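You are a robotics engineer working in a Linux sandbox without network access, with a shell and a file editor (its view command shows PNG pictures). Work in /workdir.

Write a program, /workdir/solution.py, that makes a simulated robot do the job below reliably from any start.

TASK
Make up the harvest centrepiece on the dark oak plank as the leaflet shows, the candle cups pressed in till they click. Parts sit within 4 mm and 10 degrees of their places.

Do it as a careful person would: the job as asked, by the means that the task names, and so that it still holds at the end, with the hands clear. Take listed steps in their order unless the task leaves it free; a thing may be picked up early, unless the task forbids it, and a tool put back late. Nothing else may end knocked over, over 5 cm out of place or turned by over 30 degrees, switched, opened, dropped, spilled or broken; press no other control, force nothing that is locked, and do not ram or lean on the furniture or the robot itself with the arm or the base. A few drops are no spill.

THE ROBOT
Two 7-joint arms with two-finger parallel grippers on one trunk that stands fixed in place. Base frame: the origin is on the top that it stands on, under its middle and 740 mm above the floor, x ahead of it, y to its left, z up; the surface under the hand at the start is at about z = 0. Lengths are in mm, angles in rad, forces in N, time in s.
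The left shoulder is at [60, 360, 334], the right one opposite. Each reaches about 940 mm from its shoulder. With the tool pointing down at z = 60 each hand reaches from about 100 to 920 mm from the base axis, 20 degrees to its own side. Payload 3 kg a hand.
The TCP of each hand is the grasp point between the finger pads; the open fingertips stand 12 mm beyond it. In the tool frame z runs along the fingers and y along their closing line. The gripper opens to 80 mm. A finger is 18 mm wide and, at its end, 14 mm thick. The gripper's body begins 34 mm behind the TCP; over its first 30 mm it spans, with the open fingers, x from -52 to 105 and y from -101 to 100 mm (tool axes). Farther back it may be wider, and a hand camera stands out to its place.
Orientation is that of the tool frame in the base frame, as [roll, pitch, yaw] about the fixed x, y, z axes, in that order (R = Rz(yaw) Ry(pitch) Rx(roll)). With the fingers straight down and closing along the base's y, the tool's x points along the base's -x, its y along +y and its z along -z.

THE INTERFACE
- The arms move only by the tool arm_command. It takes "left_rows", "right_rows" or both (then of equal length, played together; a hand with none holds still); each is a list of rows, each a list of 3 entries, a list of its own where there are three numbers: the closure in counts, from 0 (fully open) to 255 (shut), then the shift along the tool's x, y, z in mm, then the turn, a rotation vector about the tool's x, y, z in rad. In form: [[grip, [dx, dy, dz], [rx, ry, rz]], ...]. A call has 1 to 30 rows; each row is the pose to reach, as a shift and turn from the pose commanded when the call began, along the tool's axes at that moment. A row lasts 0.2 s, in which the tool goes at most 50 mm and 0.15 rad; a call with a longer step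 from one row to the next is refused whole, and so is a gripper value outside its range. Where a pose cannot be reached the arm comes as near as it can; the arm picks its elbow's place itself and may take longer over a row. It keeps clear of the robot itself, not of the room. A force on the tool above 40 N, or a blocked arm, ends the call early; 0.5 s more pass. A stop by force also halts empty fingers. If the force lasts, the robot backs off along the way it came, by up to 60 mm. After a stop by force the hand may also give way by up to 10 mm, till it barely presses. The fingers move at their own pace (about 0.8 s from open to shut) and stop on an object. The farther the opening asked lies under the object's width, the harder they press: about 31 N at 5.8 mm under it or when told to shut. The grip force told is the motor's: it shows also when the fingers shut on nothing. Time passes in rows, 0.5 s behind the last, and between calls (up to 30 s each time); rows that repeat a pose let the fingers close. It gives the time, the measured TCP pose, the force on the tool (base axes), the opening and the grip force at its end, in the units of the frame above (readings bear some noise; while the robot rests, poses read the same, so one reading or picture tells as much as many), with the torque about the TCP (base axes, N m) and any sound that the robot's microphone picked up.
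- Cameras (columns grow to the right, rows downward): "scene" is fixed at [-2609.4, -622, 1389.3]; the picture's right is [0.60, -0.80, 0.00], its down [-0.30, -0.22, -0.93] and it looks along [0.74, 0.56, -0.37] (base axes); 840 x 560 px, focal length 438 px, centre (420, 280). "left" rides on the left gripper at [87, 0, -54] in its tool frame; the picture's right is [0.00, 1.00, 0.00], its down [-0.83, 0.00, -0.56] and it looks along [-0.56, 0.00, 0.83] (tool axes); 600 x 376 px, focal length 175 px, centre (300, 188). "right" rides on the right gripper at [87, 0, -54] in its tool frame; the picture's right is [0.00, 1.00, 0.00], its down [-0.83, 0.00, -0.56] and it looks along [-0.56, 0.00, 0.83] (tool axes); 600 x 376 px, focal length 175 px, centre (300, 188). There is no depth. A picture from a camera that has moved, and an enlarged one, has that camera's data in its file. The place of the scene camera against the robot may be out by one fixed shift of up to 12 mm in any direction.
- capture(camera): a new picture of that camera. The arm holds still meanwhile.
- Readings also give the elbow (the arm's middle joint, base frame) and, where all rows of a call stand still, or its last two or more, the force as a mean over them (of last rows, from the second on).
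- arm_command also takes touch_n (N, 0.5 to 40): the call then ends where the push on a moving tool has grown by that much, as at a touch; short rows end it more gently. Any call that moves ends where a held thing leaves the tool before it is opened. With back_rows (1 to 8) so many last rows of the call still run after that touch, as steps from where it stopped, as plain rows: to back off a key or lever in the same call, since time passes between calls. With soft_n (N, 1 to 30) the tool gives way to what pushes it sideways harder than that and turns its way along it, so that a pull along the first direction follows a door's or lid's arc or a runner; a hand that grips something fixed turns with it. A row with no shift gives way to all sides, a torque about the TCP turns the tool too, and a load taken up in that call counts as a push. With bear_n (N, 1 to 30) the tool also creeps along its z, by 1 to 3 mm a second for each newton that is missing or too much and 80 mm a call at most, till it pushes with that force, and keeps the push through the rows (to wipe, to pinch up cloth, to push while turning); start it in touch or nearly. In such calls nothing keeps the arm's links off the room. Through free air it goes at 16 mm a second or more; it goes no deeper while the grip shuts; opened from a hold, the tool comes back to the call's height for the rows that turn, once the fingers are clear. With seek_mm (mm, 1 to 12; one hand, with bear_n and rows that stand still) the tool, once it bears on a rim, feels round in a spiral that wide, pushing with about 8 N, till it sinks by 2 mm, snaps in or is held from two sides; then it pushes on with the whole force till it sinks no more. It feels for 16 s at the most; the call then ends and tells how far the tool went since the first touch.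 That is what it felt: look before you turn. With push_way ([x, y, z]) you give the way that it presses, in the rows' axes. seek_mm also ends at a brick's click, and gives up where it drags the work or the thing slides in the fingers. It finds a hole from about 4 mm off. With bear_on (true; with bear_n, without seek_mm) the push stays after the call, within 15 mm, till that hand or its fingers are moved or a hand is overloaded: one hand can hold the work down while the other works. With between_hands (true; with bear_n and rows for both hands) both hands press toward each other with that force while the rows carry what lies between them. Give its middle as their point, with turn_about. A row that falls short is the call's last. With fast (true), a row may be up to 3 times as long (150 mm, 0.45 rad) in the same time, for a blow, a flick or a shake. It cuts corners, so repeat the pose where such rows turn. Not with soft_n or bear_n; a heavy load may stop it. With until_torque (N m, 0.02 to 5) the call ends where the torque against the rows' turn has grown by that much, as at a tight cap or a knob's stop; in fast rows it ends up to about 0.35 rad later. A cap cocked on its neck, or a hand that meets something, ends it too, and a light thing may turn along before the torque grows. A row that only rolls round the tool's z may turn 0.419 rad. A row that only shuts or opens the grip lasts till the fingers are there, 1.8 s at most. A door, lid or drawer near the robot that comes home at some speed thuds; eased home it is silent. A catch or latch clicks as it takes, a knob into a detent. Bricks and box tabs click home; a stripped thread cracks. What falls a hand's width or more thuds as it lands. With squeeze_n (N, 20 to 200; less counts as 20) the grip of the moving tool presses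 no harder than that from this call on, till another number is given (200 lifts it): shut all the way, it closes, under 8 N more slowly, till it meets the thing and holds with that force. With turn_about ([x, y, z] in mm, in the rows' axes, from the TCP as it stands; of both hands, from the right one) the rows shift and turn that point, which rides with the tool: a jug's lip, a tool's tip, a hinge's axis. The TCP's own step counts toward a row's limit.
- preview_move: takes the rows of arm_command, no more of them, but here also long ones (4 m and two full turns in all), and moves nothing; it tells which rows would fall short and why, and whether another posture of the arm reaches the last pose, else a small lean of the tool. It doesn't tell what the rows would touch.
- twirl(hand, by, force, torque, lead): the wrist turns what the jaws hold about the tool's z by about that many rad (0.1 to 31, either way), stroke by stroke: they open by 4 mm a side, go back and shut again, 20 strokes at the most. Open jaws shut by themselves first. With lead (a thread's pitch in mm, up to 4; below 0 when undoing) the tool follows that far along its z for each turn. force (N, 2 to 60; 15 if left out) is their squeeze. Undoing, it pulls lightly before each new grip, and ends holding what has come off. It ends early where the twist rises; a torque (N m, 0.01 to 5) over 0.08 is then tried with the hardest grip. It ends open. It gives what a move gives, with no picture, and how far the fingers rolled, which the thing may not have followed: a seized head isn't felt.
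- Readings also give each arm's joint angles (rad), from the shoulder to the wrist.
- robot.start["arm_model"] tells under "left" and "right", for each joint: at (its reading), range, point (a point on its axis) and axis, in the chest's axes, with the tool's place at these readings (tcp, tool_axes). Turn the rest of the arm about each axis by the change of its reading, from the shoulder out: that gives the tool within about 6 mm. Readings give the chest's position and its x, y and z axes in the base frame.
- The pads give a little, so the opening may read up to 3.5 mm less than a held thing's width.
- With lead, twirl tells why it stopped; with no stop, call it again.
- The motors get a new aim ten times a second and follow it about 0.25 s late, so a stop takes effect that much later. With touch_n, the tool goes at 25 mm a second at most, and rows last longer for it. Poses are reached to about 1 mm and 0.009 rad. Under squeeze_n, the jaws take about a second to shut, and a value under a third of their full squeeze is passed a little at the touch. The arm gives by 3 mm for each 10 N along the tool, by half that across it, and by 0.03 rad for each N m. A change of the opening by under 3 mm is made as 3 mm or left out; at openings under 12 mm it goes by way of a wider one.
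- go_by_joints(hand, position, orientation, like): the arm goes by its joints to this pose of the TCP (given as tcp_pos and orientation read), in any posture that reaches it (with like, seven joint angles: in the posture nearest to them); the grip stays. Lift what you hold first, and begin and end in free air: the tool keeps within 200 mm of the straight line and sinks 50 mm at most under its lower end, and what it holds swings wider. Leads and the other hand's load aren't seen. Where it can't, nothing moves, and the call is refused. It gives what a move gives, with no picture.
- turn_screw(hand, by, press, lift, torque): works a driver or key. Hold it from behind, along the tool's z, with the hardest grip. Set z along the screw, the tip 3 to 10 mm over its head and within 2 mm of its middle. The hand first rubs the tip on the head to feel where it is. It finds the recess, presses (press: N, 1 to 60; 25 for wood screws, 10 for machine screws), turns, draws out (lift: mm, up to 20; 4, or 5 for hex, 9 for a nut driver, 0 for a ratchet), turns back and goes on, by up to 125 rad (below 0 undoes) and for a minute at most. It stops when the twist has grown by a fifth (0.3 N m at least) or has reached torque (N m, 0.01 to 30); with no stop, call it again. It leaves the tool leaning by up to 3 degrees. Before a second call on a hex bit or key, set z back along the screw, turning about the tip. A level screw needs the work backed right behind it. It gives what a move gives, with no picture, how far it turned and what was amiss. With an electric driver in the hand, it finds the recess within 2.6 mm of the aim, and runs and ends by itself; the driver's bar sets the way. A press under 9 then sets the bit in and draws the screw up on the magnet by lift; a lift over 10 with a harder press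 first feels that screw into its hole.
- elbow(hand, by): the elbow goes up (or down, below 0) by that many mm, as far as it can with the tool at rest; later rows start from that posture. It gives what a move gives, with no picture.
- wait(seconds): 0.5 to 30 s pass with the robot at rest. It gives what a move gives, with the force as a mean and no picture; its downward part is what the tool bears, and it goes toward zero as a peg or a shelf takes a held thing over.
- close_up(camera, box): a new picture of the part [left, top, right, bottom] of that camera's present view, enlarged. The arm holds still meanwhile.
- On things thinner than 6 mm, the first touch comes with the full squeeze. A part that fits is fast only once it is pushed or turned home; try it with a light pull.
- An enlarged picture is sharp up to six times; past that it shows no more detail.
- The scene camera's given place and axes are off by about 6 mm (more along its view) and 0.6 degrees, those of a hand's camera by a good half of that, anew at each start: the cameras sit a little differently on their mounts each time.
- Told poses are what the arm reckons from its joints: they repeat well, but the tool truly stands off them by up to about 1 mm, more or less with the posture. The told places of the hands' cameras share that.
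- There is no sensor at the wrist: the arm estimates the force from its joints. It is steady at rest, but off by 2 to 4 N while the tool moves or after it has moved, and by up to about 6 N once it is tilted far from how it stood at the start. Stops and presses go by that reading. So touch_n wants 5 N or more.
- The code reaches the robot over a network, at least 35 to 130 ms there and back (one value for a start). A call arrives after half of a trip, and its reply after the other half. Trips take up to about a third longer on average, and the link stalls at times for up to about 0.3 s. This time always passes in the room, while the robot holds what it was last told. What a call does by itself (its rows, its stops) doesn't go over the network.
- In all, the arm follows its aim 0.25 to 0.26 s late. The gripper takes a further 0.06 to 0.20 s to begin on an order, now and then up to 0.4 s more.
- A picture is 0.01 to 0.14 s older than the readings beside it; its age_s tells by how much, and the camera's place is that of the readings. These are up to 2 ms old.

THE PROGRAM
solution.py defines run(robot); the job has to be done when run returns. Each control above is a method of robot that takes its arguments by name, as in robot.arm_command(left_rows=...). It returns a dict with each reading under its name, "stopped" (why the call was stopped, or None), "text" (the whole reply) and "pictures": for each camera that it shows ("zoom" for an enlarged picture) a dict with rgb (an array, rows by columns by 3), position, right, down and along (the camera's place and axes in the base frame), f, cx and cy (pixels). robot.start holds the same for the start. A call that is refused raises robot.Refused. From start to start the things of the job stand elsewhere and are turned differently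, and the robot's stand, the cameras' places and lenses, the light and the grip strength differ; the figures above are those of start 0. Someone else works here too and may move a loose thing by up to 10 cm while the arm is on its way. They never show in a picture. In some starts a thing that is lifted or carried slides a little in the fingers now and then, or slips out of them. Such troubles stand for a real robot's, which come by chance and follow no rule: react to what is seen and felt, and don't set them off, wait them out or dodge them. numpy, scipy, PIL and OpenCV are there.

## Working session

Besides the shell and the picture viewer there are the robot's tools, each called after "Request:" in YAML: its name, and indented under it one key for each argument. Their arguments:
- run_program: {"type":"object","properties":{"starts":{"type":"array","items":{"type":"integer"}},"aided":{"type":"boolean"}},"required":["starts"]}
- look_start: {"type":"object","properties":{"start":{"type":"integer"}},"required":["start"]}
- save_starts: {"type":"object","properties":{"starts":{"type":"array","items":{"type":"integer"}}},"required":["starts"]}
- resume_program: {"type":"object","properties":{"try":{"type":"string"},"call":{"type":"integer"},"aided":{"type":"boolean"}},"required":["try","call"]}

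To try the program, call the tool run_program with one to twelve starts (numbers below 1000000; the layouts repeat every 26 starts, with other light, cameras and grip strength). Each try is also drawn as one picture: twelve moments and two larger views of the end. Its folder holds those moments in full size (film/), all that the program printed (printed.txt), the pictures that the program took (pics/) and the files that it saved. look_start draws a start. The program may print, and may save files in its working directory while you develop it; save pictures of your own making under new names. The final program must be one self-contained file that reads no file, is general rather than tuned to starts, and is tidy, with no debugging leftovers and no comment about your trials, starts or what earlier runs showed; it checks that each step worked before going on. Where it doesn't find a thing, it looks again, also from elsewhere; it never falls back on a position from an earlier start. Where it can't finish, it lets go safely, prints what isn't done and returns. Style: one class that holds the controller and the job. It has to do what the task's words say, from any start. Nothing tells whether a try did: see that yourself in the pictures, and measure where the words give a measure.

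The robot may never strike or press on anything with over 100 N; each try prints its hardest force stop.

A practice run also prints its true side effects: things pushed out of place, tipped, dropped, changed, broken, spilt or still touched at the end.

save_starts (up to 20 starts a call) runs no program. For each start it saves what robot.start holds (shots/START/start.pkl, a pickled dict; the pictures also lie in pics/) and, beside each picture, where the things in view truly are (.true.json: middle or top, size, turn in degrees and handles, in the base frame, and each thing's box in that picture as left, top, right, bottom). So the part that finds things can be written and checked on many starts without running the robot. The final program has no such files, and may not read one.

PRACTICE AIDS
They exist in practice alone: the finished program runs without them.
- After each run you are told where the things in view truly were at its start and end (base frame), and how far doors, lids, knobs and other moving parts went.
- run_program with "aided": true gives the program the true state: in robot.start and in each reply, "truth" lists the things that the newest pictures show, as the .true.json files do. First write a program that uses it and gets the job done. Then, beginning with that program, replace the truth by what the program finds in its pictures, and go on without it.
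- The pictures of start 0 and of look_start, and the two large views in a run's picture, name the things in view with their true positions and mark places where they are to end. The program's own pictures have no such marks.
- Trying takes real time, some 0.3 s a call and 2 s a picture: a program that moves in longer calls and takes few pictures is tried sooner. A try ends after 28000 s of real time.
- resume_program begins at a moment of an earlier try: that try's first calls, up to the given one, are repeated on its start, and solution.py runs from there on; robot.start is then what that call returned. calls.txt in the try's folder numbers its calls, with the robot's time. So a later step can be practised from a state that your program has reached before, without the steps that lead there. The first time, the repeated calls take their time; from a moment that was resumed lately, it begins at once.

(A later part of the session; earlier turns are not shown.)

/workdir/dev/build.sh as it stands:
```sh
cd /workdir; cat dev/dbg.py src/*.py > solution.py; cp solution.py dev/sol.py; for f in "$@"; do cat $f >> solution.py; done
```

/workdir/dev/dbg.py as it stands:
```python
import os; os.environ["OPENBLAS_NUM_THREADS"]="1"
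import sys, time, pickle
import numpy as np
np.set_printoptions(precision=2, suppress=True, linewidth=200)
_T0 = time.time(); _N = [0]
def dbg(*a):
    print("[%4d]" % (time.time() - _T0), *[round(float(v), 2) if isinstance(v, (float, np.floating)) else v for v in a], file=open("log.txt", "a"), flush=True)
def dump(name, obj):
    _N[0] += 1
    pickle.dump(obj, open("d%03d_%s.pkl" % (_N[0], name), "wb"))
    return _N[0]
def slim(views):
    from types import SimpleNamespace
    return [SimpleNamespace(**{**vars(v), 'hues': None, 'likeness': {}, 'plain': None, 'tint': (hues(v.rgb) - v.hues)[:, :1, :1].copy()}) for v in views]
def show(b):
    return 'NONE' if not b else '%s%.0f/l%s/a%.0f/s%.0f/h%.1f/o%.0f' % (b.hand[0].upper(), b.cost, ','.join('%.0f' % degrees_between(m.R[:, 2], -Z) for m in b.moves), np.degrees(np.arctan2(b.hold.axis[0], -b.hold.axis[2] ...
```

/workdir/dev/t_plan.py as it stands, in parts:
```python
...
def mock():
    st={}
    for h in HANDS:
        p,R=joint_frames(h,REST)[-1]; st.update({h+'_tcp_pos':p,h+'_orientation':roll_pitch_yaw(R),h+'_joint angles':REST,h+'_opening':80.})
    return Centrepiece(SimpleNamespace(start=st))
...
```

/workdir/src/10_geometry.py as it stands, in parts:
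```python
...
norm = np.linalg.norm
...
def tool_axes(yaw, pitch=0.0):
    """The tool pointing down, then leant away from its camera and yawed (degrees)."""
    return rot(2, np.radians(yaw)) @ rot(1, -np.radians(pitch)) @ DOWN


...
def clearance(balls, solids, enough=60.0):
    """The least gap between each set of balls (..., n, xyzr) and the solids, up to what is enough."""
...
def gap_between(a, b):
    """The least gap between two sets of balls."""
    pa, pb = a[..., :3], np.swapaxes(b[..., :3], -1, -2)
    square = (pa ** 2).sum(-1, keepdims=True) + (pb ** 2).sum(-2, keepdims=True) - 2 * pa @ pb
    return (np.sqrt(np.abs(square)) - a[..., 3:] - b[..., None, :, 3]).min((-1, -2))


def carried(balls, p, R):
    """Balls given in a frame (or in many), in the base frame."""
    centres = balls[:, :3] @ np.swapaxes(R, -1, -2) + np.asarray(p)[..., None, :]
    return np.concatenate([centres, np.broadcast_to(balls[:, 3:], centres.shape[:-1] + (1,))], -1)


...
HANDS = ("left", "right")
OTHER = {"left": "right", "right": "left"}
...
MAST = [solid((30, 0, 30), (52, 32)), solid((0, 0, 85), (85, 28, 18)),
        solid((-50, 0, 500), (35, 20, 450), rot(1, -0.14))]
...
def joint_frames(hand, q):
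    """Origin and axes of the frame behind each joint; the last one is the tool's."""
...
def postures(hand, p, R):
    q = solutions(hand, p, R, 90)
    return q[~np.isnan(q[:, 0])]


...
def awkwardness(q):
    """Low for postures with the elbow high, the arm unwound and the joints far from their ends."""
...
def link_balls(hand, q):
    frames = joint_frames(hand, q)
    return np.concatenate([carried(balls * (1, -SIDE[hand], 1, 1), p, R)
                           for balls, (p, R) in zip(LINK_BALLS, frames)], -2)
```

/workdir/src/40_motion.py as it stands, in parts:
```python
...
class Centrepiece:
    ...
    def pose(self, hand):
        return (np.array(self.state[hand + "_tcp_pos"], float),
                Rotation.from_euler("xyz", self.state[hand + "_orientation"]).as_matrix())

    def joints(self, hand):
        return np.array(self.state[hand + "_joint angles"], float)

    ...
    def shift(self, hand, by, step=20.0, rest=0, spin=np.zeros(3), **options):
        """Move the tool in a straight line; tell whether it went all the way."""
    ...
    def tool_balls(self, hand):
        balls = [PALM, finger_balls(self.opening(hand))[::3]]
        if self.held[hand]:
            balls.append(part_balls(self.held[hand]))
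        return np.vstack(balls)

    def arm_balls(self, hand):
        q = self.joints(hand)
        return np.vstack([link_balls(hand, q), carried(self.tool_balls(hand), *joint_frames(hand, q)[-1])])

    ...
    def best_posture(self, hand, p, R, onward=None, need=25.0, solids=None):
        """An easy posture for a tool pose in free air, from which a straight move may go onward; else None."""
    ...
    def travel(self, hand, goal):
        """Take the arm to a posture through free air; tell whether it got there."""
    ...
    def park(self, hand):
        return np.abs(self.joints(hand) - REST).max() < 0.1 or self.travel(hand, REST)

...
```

View /workdir/v/b.png

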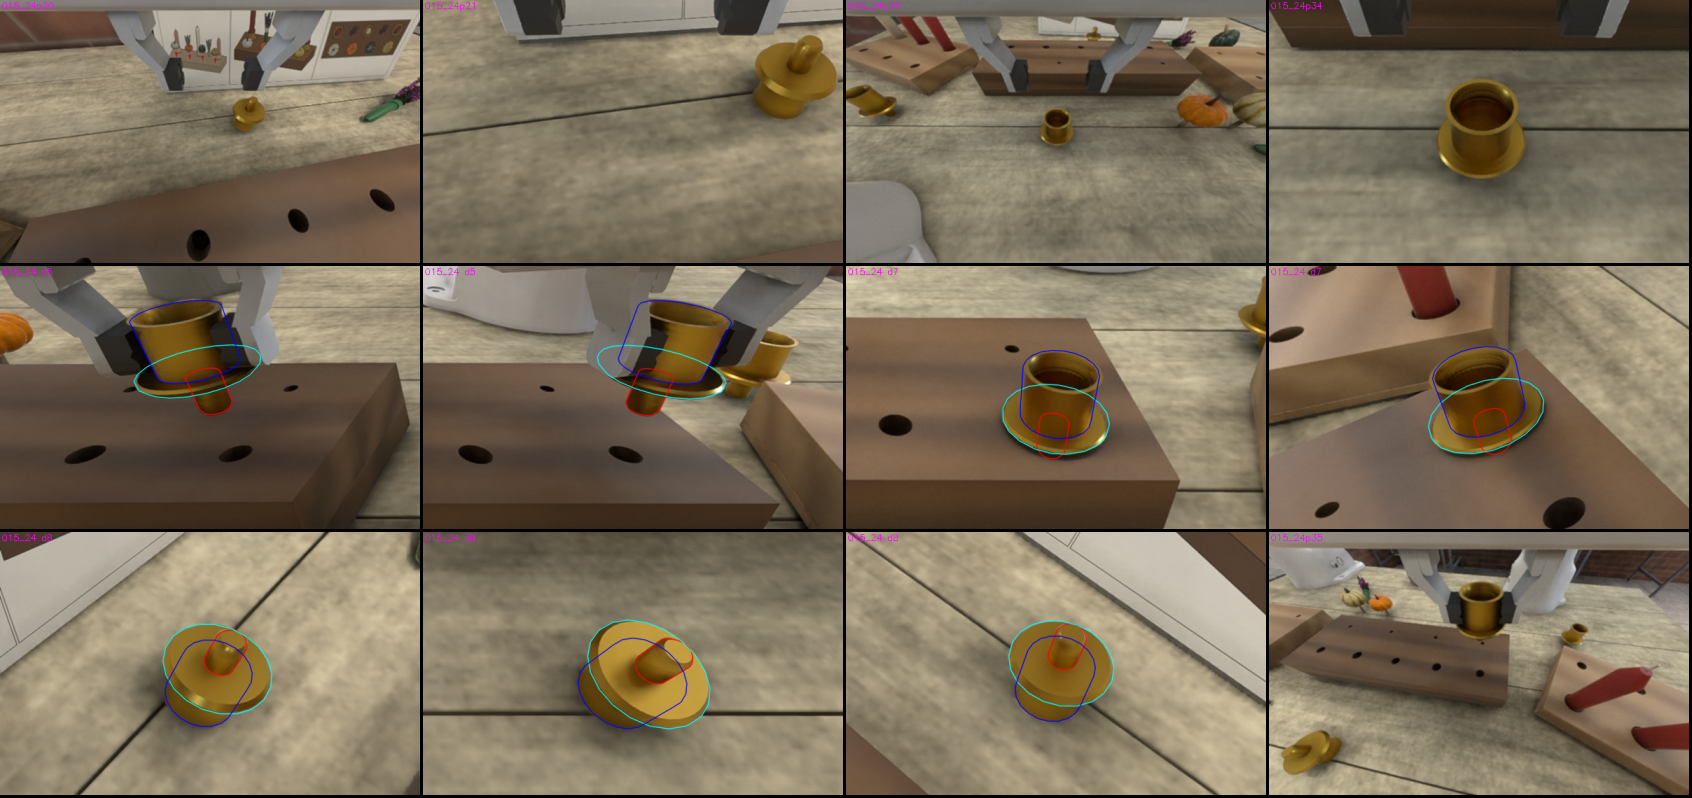

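```bash
cd /workdir/dev; python3 -c "
from t_plan import *
c=mock()
for q in ([0.67,0.83,0.7,1.58,-0.7,0.88,-2.52],[0.65,0.88,0.8,1.55,-0.77,0.9,-2.68]):
    c.state['left_joint angles']=np.array(q); A=c.arm_balls('left'); B=c.arm_balls('right')
    D=norm(A[:,None,:3]-B[:,:3],axis=2)-A[:,3:]-B[:,3]; i,j=np.unravel_index(D.argmin(),D.shape); print(D.min(),i,j,A[i],B[j],joint_frames('left',q)[-1][0])
"
cat > exp3.py <<'E'
def run(robot):
    c=Centrepiece(robot)
    for h in HANDS: c.shift(h,Z*(400-c.pose(h)[0][2]),step=40)
    for h in HANDS: c.park(h)
    rng=np.random.default_rng(int(abs(robot.start['left_tcp_pos'][0])))
    def gap(h,q):
        A=np.vstack([link_balls(h,q),carried(c.tool_balls(h),*joint_frames(h,q)[-1])]); B=c.arm_balls(OTHER[h])
        D=norm(A[:,None,:3]-B[:,:3],axis=2)-A[:,3:]-B[:,3]; i,j=np.unravel_index(D.argmin(),D.shape)
        return round(D.min()),int(i),int(j),'mast',round(float(clearance(A[6:],MAST,300))),'self',round(gap_between(A[19:],A[:9]))
    h='left'
    for k in range(3):
        p=np.array([330+30*k,100-100*k,330.]); R=tool_axes(-40*k,10*k); c.travel(h,c.best_posture(h,p,R).q); p=p+(1.5,-1,-18); o=[]
        for i in range(7):
            at,ax=c.pose(h); spin=Rotation.from_matrix(R@ax.T).as_rotvec(); c.shift(h,(p-at)*(1 if i<1 or k<2 else .5),step=8,rest=1,spin=spin*(k==0)); o.append(c.pose(h)[0]-p)
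        dbg('home',*o,np.degrees(spin))
    n=0
    while n<45:
        mode=n%3
        p=np.array([rng.uniform(100,350),rng.uniform(-450,-150),rng.uniform(230,300)]) if mode==0 else np.array([rng.uniform(0,150),rng.uniform(-50,200),rng.uniform(230,300)]) if mode==1 else np.array([rng.uniform(100,260),rng.uniform(200,500),rng.uniform(230,260)])
        R=tool_axes(rng.uniform(-180,180),rng.uniform(-45,30)); Q=postures(h,p,R)
        if not len(Q): continue
        q=Q[awkwardness(Q).argmin()]; g=gap(h,q); G=[g[0],g[4],g[6]]
        if not (5<G[mode]<110 and min(G[:mode]+G[mode+1:])>110) or awkwardness(q)>5: continue
        n+=1; c.leaflet=np.array([520,0,0.])
        ok=c.travel(h,q); dbg('mode',mode,ok,g,'reached',gap(h,c.joints(h)) if not ok else '')
        if not ok and norm(c.pose(h)[0]-p)<120:
            at,ax=c.pose(h); row=[[0,(ax.T@(p-at)).tolist(),Rotation.from_matrix(ax.T@R).as_rotvec().tolist()]]
            dbg('   preview',robot.preview_move(left_rows=row)['text'][:200])
            c.shift(h,p-at,step=8,spin=Rotation.from_matrix(R@ax.T).as_rotvec()); dbg('   straight',norm(c.pose(h)[0]-p),gap(h,c.joints(h)))
            a2,x2=c.pose(h); c.shift(h,at-a2,spin=Rotation.from_matrix(ax@x2.T).as_rotvec())
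E
sh build.sh dev/exp3.py
```

```text
37.17293146812935 20 5 [ 218.82 -203.23  331.96   58.  ] [ 103.04 -318.2   334.     68.  ] [ 299.01 -311.88  138.2 ]
18.437536334881116 20 5 [ 200.44 -211.69  339.54   58.  ] [ 103.04 -318.2   334.     68.  ] [ 269.75 -332.21  148.62]
```

Request:
run_program:
  starts: [24]

```text
start 24: the program ran to its end; ended at 266 s after 96 calls; force stops 0; side effects: none; picture: runs/016_start24/film.png
truly, at the start (base frame, mm): oak plank middle [332.0, 126.0, 23.0], turned -90.0 degrees; short candle middle [404.0, 455.0, 63.0], turned -113.0 degrees; tall candle middle [433.0, 525.0, 83.0], turned -113.0 degrees; short candle middle [376.0, 386.0, 63.0], turned -113.0 degrees; white gourd middle [293.0, -386.0, 30.0], turned 141.0 degrees; orange gourd middle [208.0, -8.0, 28.0], turned 17.0 degrees; green gourd middle [460.0, -242.0, 28.0], turned -22.0 degrees; striped gourd middle [206.0, -80.0, 31.0], turned 24.0 degrees; heather posy middle [463.0, -120.0, 14.0], turned 16.0 degrees; heather posy middle [129.0, -125.0, 14.0], turned 138.0 degrees; candle cup middle [229.0, 426.0, 21.0], turned -22.0 degrees; candle cup middle [188.0, 171.0, 21.0], turned -127.0 degrees; candle cup middle [456.0, 165.0, 21.0], turned -163.0 degrees; centrepiece leaflet middle [638.0, 10.0, 133.0], turned -94.0 degrees; candle block middle [372.0, 469.0, 17.0], turned -113.0 degrees; gourd block middle [325.0, -235.0, 17.0], turned -90.0 degrees
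truly, at the end (base frame, mm): oak plank middle [332.0, 126.0, 23.0], turned -90.0 degrees; short candle middle [404.0, 455.0, 63.0], turned -113.0 degrees; tall candle middle [433.0, 525.0, 83.0], turned -113.0 degrees; short candle middle [376.0, 386.0, 63.0], turned -113.0 degrees; white gourd middle [293.0, -386.0, 30.0], turned 141.0 degrees; orange gourd middle [208.0, -8.0, 28.0], turned 17.0 degrees; green gourd middle [460.0, -242.0, 28.0], turned -22.0 degrees; striped gourd middle [206.0, -80.0, 31.0], turned 24.0 degrees; heather posy middle [463.0, -120.0, 14.0], turned 16.0 degrees; heather posy middle [129.0, -125.0, 14.0], turned 138.0 degrees; candle cup middle [229.0, 426.0, 21.0], turned -22.0 degrees; candle cup middle [188.0, 171.0, 21.0], turned -127.0 degrees; candle cup middle [456.0, 165.0, 21.0], turned -163.0 degrees; candle block middle [372.0, 469.0, 17.0], turned -113.0 degrees
```

```bash
cd /workdir/runs; grep -v "REFUSED\|NO ROUTE" 016_start24/log.txt | cut -c8-260
```

```text
home [-0.2  0.4  0. ] [-0.1  0.3  0.1] [ 1.  -0.9  0. ] [-0.1  0.2  0. ] [0.  0.1 0. ] [ 0.   0.1 -0.1] [ 0.   0.1 -0.1] [-0.09 -0.   -0.32]
home [-0.4  0.8  0.1] [-0.2 -0.1  0. ] [ 0.9 -0.1  0. ] [-0.3 -0.2  0. ] [-0.2 -0.2  0. ] [-0.2 -0.2  0. ] [-0.4  0.8 -0.1] [ 0.22 -0.15 -0.16]
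home [-0.4  0.5 -0.3] [-0.4  0.5 -0.1] [ 0.2 -0.2  0. ] [ 0.2 -0.2 -0.1] [ 0.2 -0.2 -0.1] [ 0.2 -0.2 -0.1] [ 0.2 -0.2 -0.1] [-0.02  0.08 -0.01]
mode 0 True (37, 104, 5, 'mast', 116, 'self', 267) reached 
mode 1 True (177, 77, 6, 'mast', 23, 'self', 138) reached 
mode 2 True (476, 5, 9, 'mast', 259, 'self', 23) reached 
mode 0 True (101, 102, 5, 'mast', 119, 'self', 401) reached 
mode 1 True (124, 23, 10, 'mast', 8, 'self', 247) reached 
mode 2 True (453, 11, 11, 'mast', 237, 'self', 56) reached 
mode 0 True (6, 78, 5, 'mast', 118, 'self', 331) reached 
mode 1 True (181, 43, 5, 'mast', 66, 'self', 161) reached 
mode 2 True (339, 18, 10, 'mast', 149, 'self', 88) reached 
mode 0 True (33, 104, 5, 'mast', 111, 'self', 371) reached 
mode 1 True (203, 69, 5, 'mast', 39, 'self', 129) reached 
mode 2 True (424, 18, 11, 'mast', 244, 'self', 51) reached 
mode 0 True (69, 108, 5, 'mast', 172, 'self', 351) reached 
mode 1 True (211, 86, 6, 'mast', 17, 'self', 113) reached 
mode 2 True (388, 11, 11, 'mast', 186, 'self', 90) reached 
mode 0 True (52, 77, 5, 'mast', 141, 'self', 355) reached 
mode 1 True (113, 69, 5, 'mast', 80, 'self', 237) reached 
mode 2 True (476, 5, 9, 'mast', 246, 'self', 84) reached 
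mode 0 True (101, 43, 5, 'mast', 185, 'self', 360) reached 
mode 1 True (250, 23, 11, 'mast', 75, 'self', 133) reached 
mode 2 True (416, 18, 11, 'mast', 226, 'self', 69) reached 
mode 0 True (53, 103, 5, 'mast', 132, 'self', 333) reached 
mode 1 True (242, 23, 10, 'mast', 45, 'self', 130) reached 
mode 2 True (324, 20, 10, 'mast', 149, 'self', 57) reached 
mode 0 True (81, 108, 5, 'mast', 155, 'self', 300) reached 
mode 1 True (262, 23, 11, 'mast', 41, 'self', 118) reached 
mode 2 True (406, 23, 11, 'mast', 232, 'self', 33) reached 
mode 0 True (39, 87, 5, 'mast', 129, 'self', 371) reached 
mode 1 True (200, 77, 5, 'mast', 41, 'self', 153) reached 
mode 2 True (433, 18, 11, 'mast', 234, 'self', 54) reached 
mode 0 True (92, 59, 5, 'mast', 209, 'self', 293) reached 
mode 1 True (188, 104, 5, 'mast', 28, 'self', 170) reached 
mode 2 True (480, 5, 9, 'mast', 277, 'self', 59) reached 
mode 0 True (46, 101, 5, 'mast', 177, 'self', 349) reached 
mode 1 True (201, 78, 6, 'mast', 24, 'self', 147) reached 
mode 2 True (367, 18, 11, 'mast', 217, 'self', 91) reached 
mode 0 True (47, 108, 5, 'mast', 127, 'self', 385) reached 
mode 1 True (267, 108, 6, 'mast', 72, 'self', 116) reached 
mode 2 True (362, 18, 11, 'mast', 215, 'self', 107) reached 
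mode 0 True (55, 95, 5, 'mast', 155, 'self', 355) reached 
mode 1 True (206, 103, 6, 'mast', 36, 'self', 122) reached 
mode 2 True (477, 5, 6, 'mast', 245, 'self', 93) reached 
mode 0 True (71, 78, 5, 'mast', 134, 'self', 354) reached 
mode 1 True (209, 78, 5, 'mast', 68, 'self', 146) reached 
mode 2 True (293, 23, 10, 'mast', 122, 'self', 72) reached 
```

```bash
cd /workdir && ls . src dev runs && wc -l src/* && cat dev/build.sh dev/dbg.py && cat src/10_geometry.py
```

```text
.:
dev
pics
runs
shots
solution.py
src
start0
truths.txt
v

dev:
base.py
build.sh
collect.py
data_12.pkl
data_24.pkl
data_29.pkl
data_33.pkl
data_36.pkl
data_39.pkl
data_44.pkl
data_46.pkl
data_48.pkl
data_49.pkl
dbg.py
ex.py
exp1.py
exp2.py
exp3.py
fits.pkl
fits_all.pkl
kin.py
leaf.py
mont.py
off.py
rect.py
see.py
show.py
sol.py
t2.py
t3.py
t_col.py
t_fit.py
t_holes.py
t_pick.py
t_plan.py
t_prof.py
t_prof2.py
t_survey.py
t_tall.py
t_why.py
viz.py

runs:
003_start1
004_start24
005_start24
006_start24
007_start12
007_start24
008_start29
008_start33
008_start36
008_start39
008_start44
008_start46
008_start48
008_start49
009_start24
010_start24
011_start24
012_start24
013_start24
014_start24
015_start24
015_start49
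016_start24

src:
10_geometry.py
20_things.py
25_camera.py
30_vision.py
32_parts.py
35_grasp.py
40_motion.py
50_look.py
60_job.py
  240 src/10_geometry.py
  105 src/20_things.py
  127 src/25_camera.py
  136 src/30_vision.py
  115 src/32_parts.py
   89 src/35_grasp.py
  185 src/40_motion.py
  231 src/50_look.py
  318 src/60_job.py
 1546 total
cd /workdir; cat dev/dbg.py src/*.py > solution.py; cp solution.py dev/sol.py; for f in "$@"; do cat $f >> solution.py; done
import os; os.environ["OPENBLAS_NUM_THREADS"]="1"
import sys, time, pickle
import numpy as np
np.set_printoptions(precision=2, suppress=True, linewidth=200)
_T0 = time.time(); _N = [0]
def dbg(*a):
    print("[%4d]" % (time.time() - _T0), *[round(float(v), 2) if isinstance(v, (float, np.floating)) else v for v in a], file=open("log.txt", "a"), flush=True)
def dump(name, obj):
    _N[0] += 1
    pickle.dump(obj, open("d%03d_%s.pkl" % (_N[0], name), "wb"))
    return _N[0]
def slim(views):
    from types import SimpleNamespace
    return [SimpleNamespace(**{**vars(v), 'hues': None, 'likeness': {}, 'plain': None, 'tint': (hues(v.rgb) - v.hues)[:, :1, :1].copy()}) for v in views]
def show(b):
    return 'NONE' if not b else '%s%.0f/l%s/a%.0f/s%.0f/h%.1f/o%.0f' % (b.hand[0].upper(), b.cost, ','.join('%.0f' % degrees_between(m.R[:, 2], -Z) for m in b.moves), np.degrees(np.arctan2(b.hold.axis[0], -b.hold.axis[2])), np.degrees(np.arcsin(b.hold.axis[1])), b.hold.cost, b.moves[0].opening - b.hold.sort.width)
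import itertools
from types import SimpleNamespace

import cv2
import numpy as np
from scipy.optimize import least_squares, minimize
from scipy.spatial.transform import Rotation

# ---------------------------------------------------------------- geometry (mm, rad)

X, Y, Z = np.eye(3)
DOWN = np.diag([-1.0, 1.0, -1.0])
norm = np.linalg.norm


def unit(v):
    return v / norm(v, axis=-1, keepdims=True)


def rot(axis, angle):
    """Rotation matrices about the x, y or z axis (0, 1, 2)."""
    angle = np.asarray(angle, float)
    i, j = (axis + 1) % 3, (axis + 2) % 3
    R = np.zeros(angle.shape + (3, 3))
    R[..., axis, axis] = 1
    R[..., i, i] = R[..., j, j] = np.cos(angle)
    R[..., j, i] = np.sin(angle)
    R[..., i, j] = -np.sin(angle)
    return R


def turn(vector):
    return Rotation.from_rotvec(vector).as_matrix()


def frame_along(axis):
    """Some right-handed frame whose z is the given axis."""
    side = unit(np.cross(X if abs(axis[2]) > 0.95 else Z, axis))
    return np.column_stack([np.cross(side, axis), side, axis])


def degrees_between(a, b):
    return np.degrees(np.arccos(np.clip(np.sum(unit(a) * unit(b), axis=-1), -1, 1)))


def roll_pitch_yaw(R):
    yaw = np.arctan2(R[1, 0], R[0, 0])
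    rest = rot(2, -yaw) @ R
    return np.array([np.arctan2(-rest[1, 2], rest[1, 1]), np.arctan2(-rest[2, 0], rest[0, 0]), yaw]).tolist()


def tool_axes(yaw, pitch=0.0):
    """The tool pointing down, then leant away from its camera and yawed (degrees)."""
    return rot(2, np.radians(yaw)) @ rot(1, -np.radians(pitch)) @ DOWN


def solid(centre, half, axes=np.eye(3), rounding=0.0):
    """A box (three half sizes) or a cylinder (radius, half height) with rounded edges."""
    return SimpleNamespace(centre=np.asarray(centre, float), axes=axes, rounding=rounding,
                           half=np.asarray(half, float) - rounding)


def distance_to(body, points):
    local = np.abs((points - body.centre) @ body.axes)
    if len(body.half) == 2:
        local = np.stack([np.hypot(local[..., 0], local[..., 1]), local[..., 2]], -1)
    over = np.moveaxis(local - body.half, -1, 0).copy()
    outside = np.sqrt((np.maximum(over, 0) ** 2).sum(0))
    return outside + np.minimum(over.max(0), 0) - body.rounding


def clearance(balls, solids, enough=60.0):
    """The least gap between each set of balls (..., n, xyzr) and the solids, up to what is enough."""
    sets = balls.reshape(-1, *balls.shape[-2:])
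    gap = np.full(len(sets), float(enough))
    middles = sets[:, :, :3].mean(1)
    reach = (norm(sets[:, :, :3] - middles[:, None], axis=2) + sets[:, :, 3]).max(1)
    for body in solids:
        near = distance_to(body, middles) - reach < gap
        if near.any():
            close = sets[near]
            gap[near] = np.minimum(gap[near], (distance_to(body, close[..., :3]) - close[..., 3]).min(1))
    return gap.reshape(balls.shape[:-2])


def gap_between(a, b):
    """The least gap between two sets of balls."""
    pa, pb = a[..., :3], np.swapaxes(b[..., :3], -1, -2)
    square = (pa ** 2).sum(-1, keepdims=True) + (pb ** 2).sum(-2, keepdims=True) - 2 * pa @ pb
    return (np.sqrt(np.abs(square)) - a[..., 3:] - b[..., None, :, 3]).min((-1, -2))


def carried(balls, p, R):
    """Balls given in a frame (or in many), in the base frame."""
    centres = balls[:, :3] @ np.swapaxes(R, -1, -2) + np.asarray(p)[..., None, :]
    return np.concatenate([centres, np.broadcast_to(balls[:, 3:], centres.shape[:-1] + (1,))], -1)


# ---------------------------------------------------------------- the robot's build

HANDS = ("left", "right")
OTHER = {"left": "right", "right": "left"}
SIDE = {"left": 1, "right": -1}
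LIMITS = np.array([[-2.862, 2.862], [-1.727, 1.727], [-2.862, 2.862], [0.105, 3.036],
                   [-2.862, 2.862], [-0.575, 3.124], [-3.647, 2.076]])
UPPER_ARM = np.array([82.5, 0, 316])
FOREARM = np.array([-82.5, 0, 384])
WRIST = np.array([-88.0, 0, 207])
REST = np.array([-0.8, -0.6, 0.0, 2.2, 0.0, 1.55, -0.8])

# Balls that cover the links of the right arm, each in its joint's frame; the left is its mirror image.
LINK_BALLS = [np.array(balls, float) for balls in (
    [(0, 0, -290, 68), (0, 0, -220, 60), (0, 0, -150, 62), (0, -35, -75, 64), (0, -60, 0, 68), (0, 60, 0, 68)],
    [(0, 35, 75, 64), (0, 0, 140, 60), (0, 0, 195, 58)],
    [(0, 0, 245, 60), (45, 35, 285, 60), (82.5, 55, 316, 60)],
    [(0, -55, 0, 60), (-45, -35, 35, 60), (-82.5, 0, 85, 60)],
    [(0, 0, -255, 58), (0, 15, -205, 60), (0, 65, -150, 44), (0, 80, -100, 42), (0, 80, -50, 46), (0, 72, 0, 58)],
    [(0, -10, 0, 54), (-45, 0, 0, 52), (-88, 0, -42, 50), (-88, 0, 0, 50), (-88, 0, 40, 48)])]
BENCH = solid((0, 0, -500), (3000, 3000, 500))
WALL = solid((1280, 0, 0), (500, 3000, 3000))
MAST = [solid((30, 0, 30), (52, 32)), solid((0, 0, 85), (85, 28, 18)),
        solid((-50, 0, 500), (35, 20, 450), rot(1, -0.14))]
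PLINTHS = [body for y in (-360, 360) for body in (solid((60, y, 30), (72, 30)), solid((60, y, 120), (60, 120)),
                                                  solid((-15, y, 10), (85, 98, 10)), solid((0, y, 50), (70, 76, 50)))]


def shoulder(hand):
    return np.array([60.0, 360.0 * SIDE[hand], 334.0])


def mirror(hand):
    return np.array([-SIDE[hand], 1] * 3 + [-SIDE[hand]])


def joint_frames(hand, q):
    """Origin and axes of the frame behind each joint; the last one is the tool's."""
    q = np.asarray(q) * mirror(hand)
    p, R, frames = shoulder(hand), np.eye(3), []
    for i in range(7):
        p = p + R @ {3: UPPER_ARM, 4: FOREARM, 6: WRIST}.get(i, np.zeros(3))
        R = R @ rot(1 if i % 2 else 2, q[..., i])
        frames.append((p, R))
    return frames


def solutions(hand, p, R, count):
    """Joint angles (..., n, 7) for tool poses, over a range of angles of the last joint; nan where there are none."""
    q7 = np.linspace(LIMITS[6, 0] + 0.1, LIMITS[6, 1] - 0.1, count) * mirror(hand)[6]
    R6 = R[..., None, :, :] @ rot(2, -q7)
    reach = p[..., None, :] - R6 @ WRIST - shoulder(hand)
    a, b = norm(UPPER_ARM), norm(FOREARM)
    found = []
    with np.errstate(invalid="ignore", divide="ignore"):
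        q4 = (np.radians(degrees_between(UPPER_ARM, FOREARM))
              + np.arccos(((reach ** 2).sum(-1) - a * a - b * b) / (2 * a * b)))
        v = rot(1, -q4) @ UPPER_ARM + FOREARM
        w = np.einsum("...ji,...j->...i", R6, reach)
        twist = np.arcsin(-w[..., 1] / v[..., 0])
        for q5 in (twist, np.pi - twist):
            q6 = np.arctan2(np.cos(q5) * v[..., 0], v[..., 2]) - np.arctan2(w[..., 0], w[..., 2])
            S = R6 @ rot(1, -q6) @ rot(2, -q5) @ rot(1, -q4)
            for k in (1, -1):
                q1, q3 = np.arctan2(k * S[..., 1, 2], k * S[..., 0, 2]), np.arctan2(k * S[..., 2, 1], -k * S[..., 2, 0])
                found.append(np.stack([q1, k * np.arccos(S[..., 2, 2]), q3, q4, q5, q6, q7 + 0 * q6], -1))
        middle = LIMITS.mean(1)
        q = (np.concatenate(found, -2) * mirror(hand) - middle + np.pi) % (2 * np.pi) - np.pi + middle
        return np.where(joint_room(q).min(-1, keepdims=True) > 0.06, q, np.nan)


def postures(hand, p, R):
    q = solutions(hand, p, R, 90)
    return q[~np.isnan(q[:, 0])]


def joint_room(q):
    return np.minimum(q - LIMITS[:, 0], LIMITS[:, 1] - q)


def follow(hand, q, shift):
    """The postures into which a straight shift of the tool leads, and by how much each misses."""
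    start, R = joint_frames(hand, q)[-1]
    steps = int(norm(shift) / 30) + 1
    for k in range(1, steps + 3):
        frames = joint_frames(hand, q)
        p, now = frames[-1]
        axes = [F[..., 1 if i % 2 else 2] * mirror(hand)[i] for i, (_, F) in enumerate(frames)]
        J = np.stack([np.concatenate([np.cross(a, p - o) / 300, a], -1) for a, (o, _) in zip(axes, frames)], -1)
        miss = start + shift * min(1, k / steps) - p
        error = np.concatenate([miss / 300, np.cross(now, R, axis=-2).sum(-1) / 2], -1)
        Jt = np.swapaxes(J, -1, -2)
        q = q + (Jt @ np.linalg.solve(J @ Jt + 1e-3 * np.eye(6), error[..., None]))[..., 0]
    return q, norm(miss, axis=-1)


def strain(q):
    return 6 * (np.maximum(0.45 - joint_room(q), 0) ** 2).sum(-1)


def awkwardness(q):
    """Low for postures with the elbow high, the arm unwound and the joints far from their ends."""
    elbow = UPPER_ARM[2] * np.cos(q[..., 1]) - UPPER_ARM[0] * np.sin(q[..., 1]) * np.cos(q[..., 2])
    wound = np.abs(q[..., 0:6:2])
    return (strain(q) + (norm(UPPER_ARM) - elbow) / 250 + wound ** 2 @ (0.12, 0.24, 0.12)
            + 3 * (np.maximum(wound - (1.7, 1.2, 1.9), 0) ** 2).sum(-1)
            + 4 * np.maximum(1.0 - q[..., 3], 0) + 4 * np.maximum(-1.0 - q[..., 1], 0))


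def least_awkwardness(hand, p, R):
    """For many tool poses, the awkwardness of the easiest posture; infinite where none is found."""
    return np.nan_to_num(awkwardness(solutions(hand, p, R, 24)), nan=np.inf).min(-1)


def finger_balls(opening):
    balls = [(x, y, z, 3) for x in (-6, 0, 6) for y in (3, 11) for z in (9, 3, -3)]
    balls += [(x, y, z, 4) for x in (-6.5, 6.5) for z, outer in ((-10, 14), (-17, 18), (-24, 22), (-31, 22))
              for y in (6, outer)]
    one = np.array(balls, float) + (0, opening / 2, 0, 0)
    return np.vstack([one, one * (1, -1, 1, 1)])


def palm_balls():
    """The gripper's body, the box on its back, the camera on its stalk and the last link."""
    balls = [(x, y, -42, 8) for x in (-9, 9) for y in np.linspace(-93, 93, 17)]
    balls += [(0, y, z, r) for z, r in ((-62, 22), (-84, 25), (-106, 24)) for y in np.linspace(-82, 82, 9)]
    balls += [(-46, y, z, 6) for y in (-10, 0, 10) for z in (-50, -60, -70, -80)]
    balls += [(x, y, z, 6) for x, z in ((80, -62), (90, -55), (100, -72), (90, -79)) for y in (-10, 10)]
    balls += [(-32, 0, -58, 15), (90, 0, -67, 16), (70, 0, -78, 9), (55, 0, -84, 9), (40, 0, -90, 9),
              (0, 0, -95, 34), (0, 0, -135, 50), (0, 62, -132, 30), (0, -62, -132, 30)]
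    return np.array(balls, float)


PALM = palm_balls()


def link_balls(hand, q):
    frames = joint_frames(hand, q)
    return np.concatenate([carried(balls * (1, -SIDE[hand], 1, 1), p, R)
                           for balls, (p, R) in zip(LINK_BALLS, frames)], -2)
```

```bash
cd /workdir && cat src/20_things.py src/25_camera.py
```

```text
# ---------------------------------------------------------------- the kit

BOARDS = {"plank": (340, 120, 45), "gourd block": (224, 144, 34), "candle block": (216, 130, 34)}
HOLES = np.array([(x, 28, 45) for x in (-130, -65, 0, 65, 130)] + [(x, -30, 45) for x in (-125, -41.67, 41.67, 125)])
HOLE_RADII = (6.1, 6.8, 6.1, 6.8, 6.1, 3.2, 3.2, 3.2, 3.2)
CANDLE_SOCKETS = np.array([(x, 35, 8) for x in (-75, 0, 75)])
LEAFLET_LEAN = 0.47
LEAFLET_CORNERS = [(x, y, z) for x, z in ((0, 0), (134, 265), (193, 0)) for y in (-210, 210)]


def sort_of_part(name, pieces, middle, grips, width, mouth, seat):
    """A turned shape, measured up its axis from the tip that goes into the plank.

    pieces: (colour, [(height, radius), ...]), each convex, in their order from the tip
    middle: the height of the bulk; grips: the heights to hold it at; width: its width there
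    mouth, seat: the tip's level above the bench where it enters and where it is home
    """
    spin = np.linspace(0, 2 * np.pi, 20, endpoint=False)
    hulls = [np.array([(r * np.cos(a), r * np.sin(a), s) for s, r in profile for a in spin]) for _, profile in pieces]
    ends = np.cumsum([0] + [len(hull) for hull in hulls])
    return SimpleNamespace(name=name, family=name.split()[-1], pieces=pieces, middle=middle, grips=grips, width=width,
                           mouth=mouth, seat=seat, length=pieces[-1][1][-1][0], points=np.vstack(hulls),
                           spans=[slice(a, b) for a, b in zip(ends, ends[1:])])


def gourd(colour, radius, top, length, fullness):
    middle, half = (22 + top) / 2, (top - 22) / 2
    body = [(middle + half * k, radius * (0.3 + 0.7 * (1 - abs(k) ** fullness) ** (1 / fullness)))
            for k in np.sin(np.linspace(-np.pi / 2, np.pi / 2, 9))]
    pieces = [("pick", [(0, 1.2), (4.5, 2.75), (22, 2.75)]), (colour, body), ("stalk", [(top, 3.2), (length, 2.0)])]
    return sort_of_part(colour + " gourd", pieces, middle, (middle,), 2 * radius, 45, 23)


def candle(name, colour, length):
    pieces = [(colour, [(0, 8.5), (3, 10.5), (length - 16, 10.5), (length - 4, 4)])]
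    return sort_of_part(name, pieces, length / 2, (length - 28, length - 42), 21, 71, 51)


CUP = sort_of_part("candle cup", [("brass", [(0, 4.7), (2, 5.8), (16, 5.8)]),
                                  ("brass", [(16, 19), (18, 21), (19.5, 21)]),
                                  ("brass", [(19.5, 14), (42, 14.4)])], 28, (33, 35, 37), 28, 45, 29)
POSY = sort_of_part("heather posy", [("tube", [(0, 3), (5, 6.2), (48, 6.2)]), ("tube", [(48, 7.5), (55, 7.5)]),
                                     ("heather", [(55, 5), (85, 13), (110, 15), (122, 12)])], 28, (40, 48), 14, 45, 15)
TALL, SHORT = candle("tall candle", "cream", 150), candle("short candle", "red", 110)
GOURDS = [gourd("white", 23, 49.5, 60, 2.2), gourd("orange", 23.3, 47, 57, 2.2),
          gourd("green", 22, 62, 69, 2.2), gourd("striped", 23, 54, 62, 2.2)]

# The leaflet's steps: which sort of part goes to which of the plank's holes.
STEPS = [[(CUP, 0), (CUP, 2), (CUP, 4)], [(POSY, 1), (POSY, 3)], [(TALL, 2), (SHORT, 0), (SHORT, 4)],
         list(zip(GOURDS, (5, 6, 7, 8)))]


def middle_of(part):
    return part.tip + part.sort.middle * part.axis


def moved(part, p, R):
    """A part given in a frame, in the base frame."""
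    return SimpleNamespace(sort=part.sort, tip=p + R @ part.tip, axis=R @ part.axis)


def seen_from(part, p, R):
    return moved(part, -R.T @ p, R.T)


def part_points(sort, tip, axis):
    return sort.points @ frame_along(axis).T + tip


def part_solids(part):
    solids = []
    for _, profile in part.sort.pieces:
        low, high, radius = profile[0][0], profile[-1][0], max(r for _, r in profile)
        half = (radius, (high - low) / 2)
        solids.append(solid(part.tip + part.axis * (low + high) / 2, half, frame_along(part.axis),
                            0.85 * min(half) * (len(profile) > 4)))
    return solids


def part_balls(part):
    heights, radii = np.array([ring for _, profile in part.sort.pieces for ring in profile]).T
    along = np.arange(4, part.sort.length, 14)
    return np.column_stack([part.tip + np.outer(along, part.axis), np.interp(along, heights, radii) + 1])


def on_board(place, points):
    return np.asarray(points, float) @ rot(2, place[2]).T + (place[0], place[1], 0)


def board_solid(name, place):
    half = np.array(BOARDS[name]) / 2
    return solid((place[0], place[1], half[2]), half, rot(2, place[2]))


def leaflet_solids(place):
    axes = rot(2, place[2]) @ rot(1, LEAFLET_LEAN)
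    return [solid(on_board(place, (0, 0, 0)) + axes @ (10, 0, 148), (12, 213, 150), axes),
            solid(on_board(place, (160, 0, 130)), (40, 213, 130), rot(2, place[2]))]


def corners(box):
    half = box.half[[0, -2, -1]] + box.rounding
    return box.centre + (np.array(list(itertools.product((-1, 1), repeat=3))) * half) @ box.axes.T


# ---------------------------------------------------------------- pictures and colours

CAMERA_AT = np.array([87.0, 0, -54])
CAMERA_AXES = rot(1, -0.598) @ rot(2, np.pi / 2)
PICTURE = np.array([600.0, 376.0])
CLEAR_VIEW = (108, 0, 492, 240)

# Each colour as margins that must all be positive, in the logs of red/green (a), green/blue (b)
# and green (v), all taken against those of the bench top.
COLOURS = {
    "bench": lambda a, b, v: (0.05 - abs(a), 0.055 - abs(b - 0.01)),
    "wood": lambda a, b, v: (a - 0.06, 0.3 - a, 0.32 - b, b + 0.1, a - b + 0.07),
    "oak": lambda a, b, v: (a - 0.06, 0.22 - a, b + 0.1, a - b - 0.075),
    "paper": lambda a, b, v: (-0.05 - b, b + 0.25, 0.02 - a, a + 0.15),
    "pick": lambda a, b, v: (a - 0.04, 0.22 - a, b - 0.06, 0.3 - b, b - a + 0.015, 1.5 * a - b + 0.05, (v + 1) / 20),
    "stalk": lambda a, b, v: (np.maximum(a + b - 0.2, (-1 - v) / 10), 0.5 - b, a + 0.08, (-0.3 - v) / 10),
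    "brass": lambda a, b, v: ((b - 0.3) / 4,
                              np.maximum(np.minimum(a - 0.03 - 0.13 * b, 0.18 + 0.13 * b - 0.1 * v - a), 0.004)),
    "orange": lambda a, b, v: ((b - 0.33) / 4, a - 0.18, np.maximum(a - 0.25 - 0.08 * b, 0.004)),
    "striped": lambda a, b, v: (b - 0.07, b - a - 0.04, np.maximum(0.06 + 0.12 * b - a, -0.002), a + 0.08),
    "white": lambda a, b, v: (-0.035 - b, b + 0.22, 0.01 - a, a + 0.12, (v + 0.5) / 10),
    "green": lambda a, b, v: (-0.065 - a, a + 0.33, 0.15 - b, (-0.2 - v) / 10),
    "red": lambda a, b, v: ((a - 0.38) / 4, (0.25 - abs(b)) / 3),
    "cream": lambda a, b, v: (0.06 - abs(a - 0.005), 0.075 - abs(b)),
    "tube": lambda a, b, v: ((-0.22 - a) / 3, b + 0.03),
    "heather": lambda a, b, v: (np.maximum(np.minimum(a - 0.1, -0.15 - b), np.minimum(-0.07 - a, 0.012)) / 2,),
}


def camera_on(p, R):
    return SimpleNamespace(p=p + R @ CAMERA_AT, R=R @ CAMERA_AXES, f=174.7, centre=PICTURE / 2)


def remount(view, error):
    """Correct a picture's told camera pose by the error of that camera's mount."""
    p, R = view.told
    view.p, view.R = p + R @ error[:3], R @ turn(error[3:])
    return view


def project(view, points):
    local = (points - view.p) @ view.R
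    return view.centre + view.f * local[..., :2] / np.maximum(local[..., 2:], 1.0)


def pixel_size(view, points):
    return (points - view.p) @ view.R[:, 2] / view.f


def in_clear_view(camera, point, border=0):
    column, row = project(camera, point)
    return bool(CLEAR_VIEW[0] + border < column < CLEAR_VIEW[2] - border and border < row < CLEAR_VIEW[3] - border)


def sample(view, image, points):
    """What an image of this view shows at a grid of points, and where the view covers them."""
    pixels = project(view, points).astype(np.float32)
    seen = ((pixels >= 0) & (pixels <= np.array(image.shape[1::-1]) - 1)).all(-1)
    seen &= (points - view.p) @ view.R[:, 2] > 5
    return cv2.remap(image, pixels, None, cv2.INTER_LINEAR, borderMode=cv2.BORDER_REPLICATE), seen


def grid(xs, ys, z=0.0):
    x, y = np.meshgrid(xs, ys, indexing="ij")
    return np.stack([x, y, np.full(x.shape, float(z))], -1)


def hues(rgb):
    red, green, blue = cv2.split(np.log(cv2.GaussianBlur(rgb.astype(np.float32), (0, 0), 1) + 6))
    return np.array([red - green, green - blue, green])


def smoothness(view):
    """Positive where the picture is plain in some direction, unlike the bench's grain."""
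    down, across = np.gradient(cv2.GaussianBlur(view.hues[2], (0, 0), 0.7))
    rough = np.inf
    for angle in np.linspace(0, np.pi, 24, endpoint=False):
        c, s = float(np.cos(angle)), float(np.sin(angle))
        line = cv2.line(np.zeros((25, 25), np.float32), (round(12 - 12 * c), round(12 - 12 * s)),
                        (round(12 + 12 * c), round(12 + 12 * s)), 1)
        line /= line.sum()
        slope = c * across + s * down
        rough = np.minimum(rough, cv2.filter2D(np.abs(slope - cv2.filter2D(slope, -1, line)), -1, line))
    grain = np.median(rough[likeness(view, "bench") >= min(0, likeness(view, "bench").max())])
    return np.clip(5 * (0.75 - cv2.GaussianBlur(rough, (0, 0), 1.5) / grain), -1, 1)


def likeness(view, colour):
    """From -1 to 1, how much each pixel has that colour."""
    if colour not in view.likeness:
        view.likeness[colour] = np.clip(np.minimum.reduce(COLOURS[colour](*view.hues)) / 0.015, -1, 1)
    return view.likeness[colour]


def fill(image, pixels, value=1):
    outline = cv2.convexHull(np.rint(np.clip(pixels, -4000, 4000) * 16).astype(np.int32))
    return cv2.fillConvexPoly(image, outline, value, cv2.LINE_8, 4)


def silhouette(view, hulls=(), balls=()):
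    """The pixels covered by convex sets of points and by balls."""
    image = np.zeros(view.rgb.shape[:2], np.uint8)
    ring = rot(2, np.linspace(0, 2 * np.pi, 16, endpoint=False)) @ X
    discs = [ball[:3] + ball[3] * ring @ frame_along(unit(ball[:3] - view.p)).T for ball in balls]
    for points in [*hulls, *discs]:
        if (pixel_size(view, points) > 0).mean() > 0.6:
            fill(image, project(view, points))
    return image > 0


def evidence(view, colour, known=()):
    """What each pixel says for or against a thing of that colour, other than the known parts.

    What may hide the thing says little, and so do the leaflet and the robot, which share some colours."""
    like = likeness(view, colour)
    if colour == "cream":
        view.plain = smoothness(view) if view.plain is None else view.plain
        like = np.where(silhouette(view, view.boards), like, np.minimum(like, 0.6 * view.plain))
    if colour in ("white", "green"):
        like = np.where(silhouette(view, view.furniture, view.robot), np.minimum(like, 0.15), like)
    if known:
        taken = silhouette(view, [part_points(part.sort, part.tip, part.axis) for part in known])
        like = np.where(taken, np.minimum(like, 0.15), like)
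    backdrop = likeness(view, "wood" if colour == "cream" else "bench") > 0
    return np.where((like < 0) & ~backdrop, 0.4 * like, like)
```

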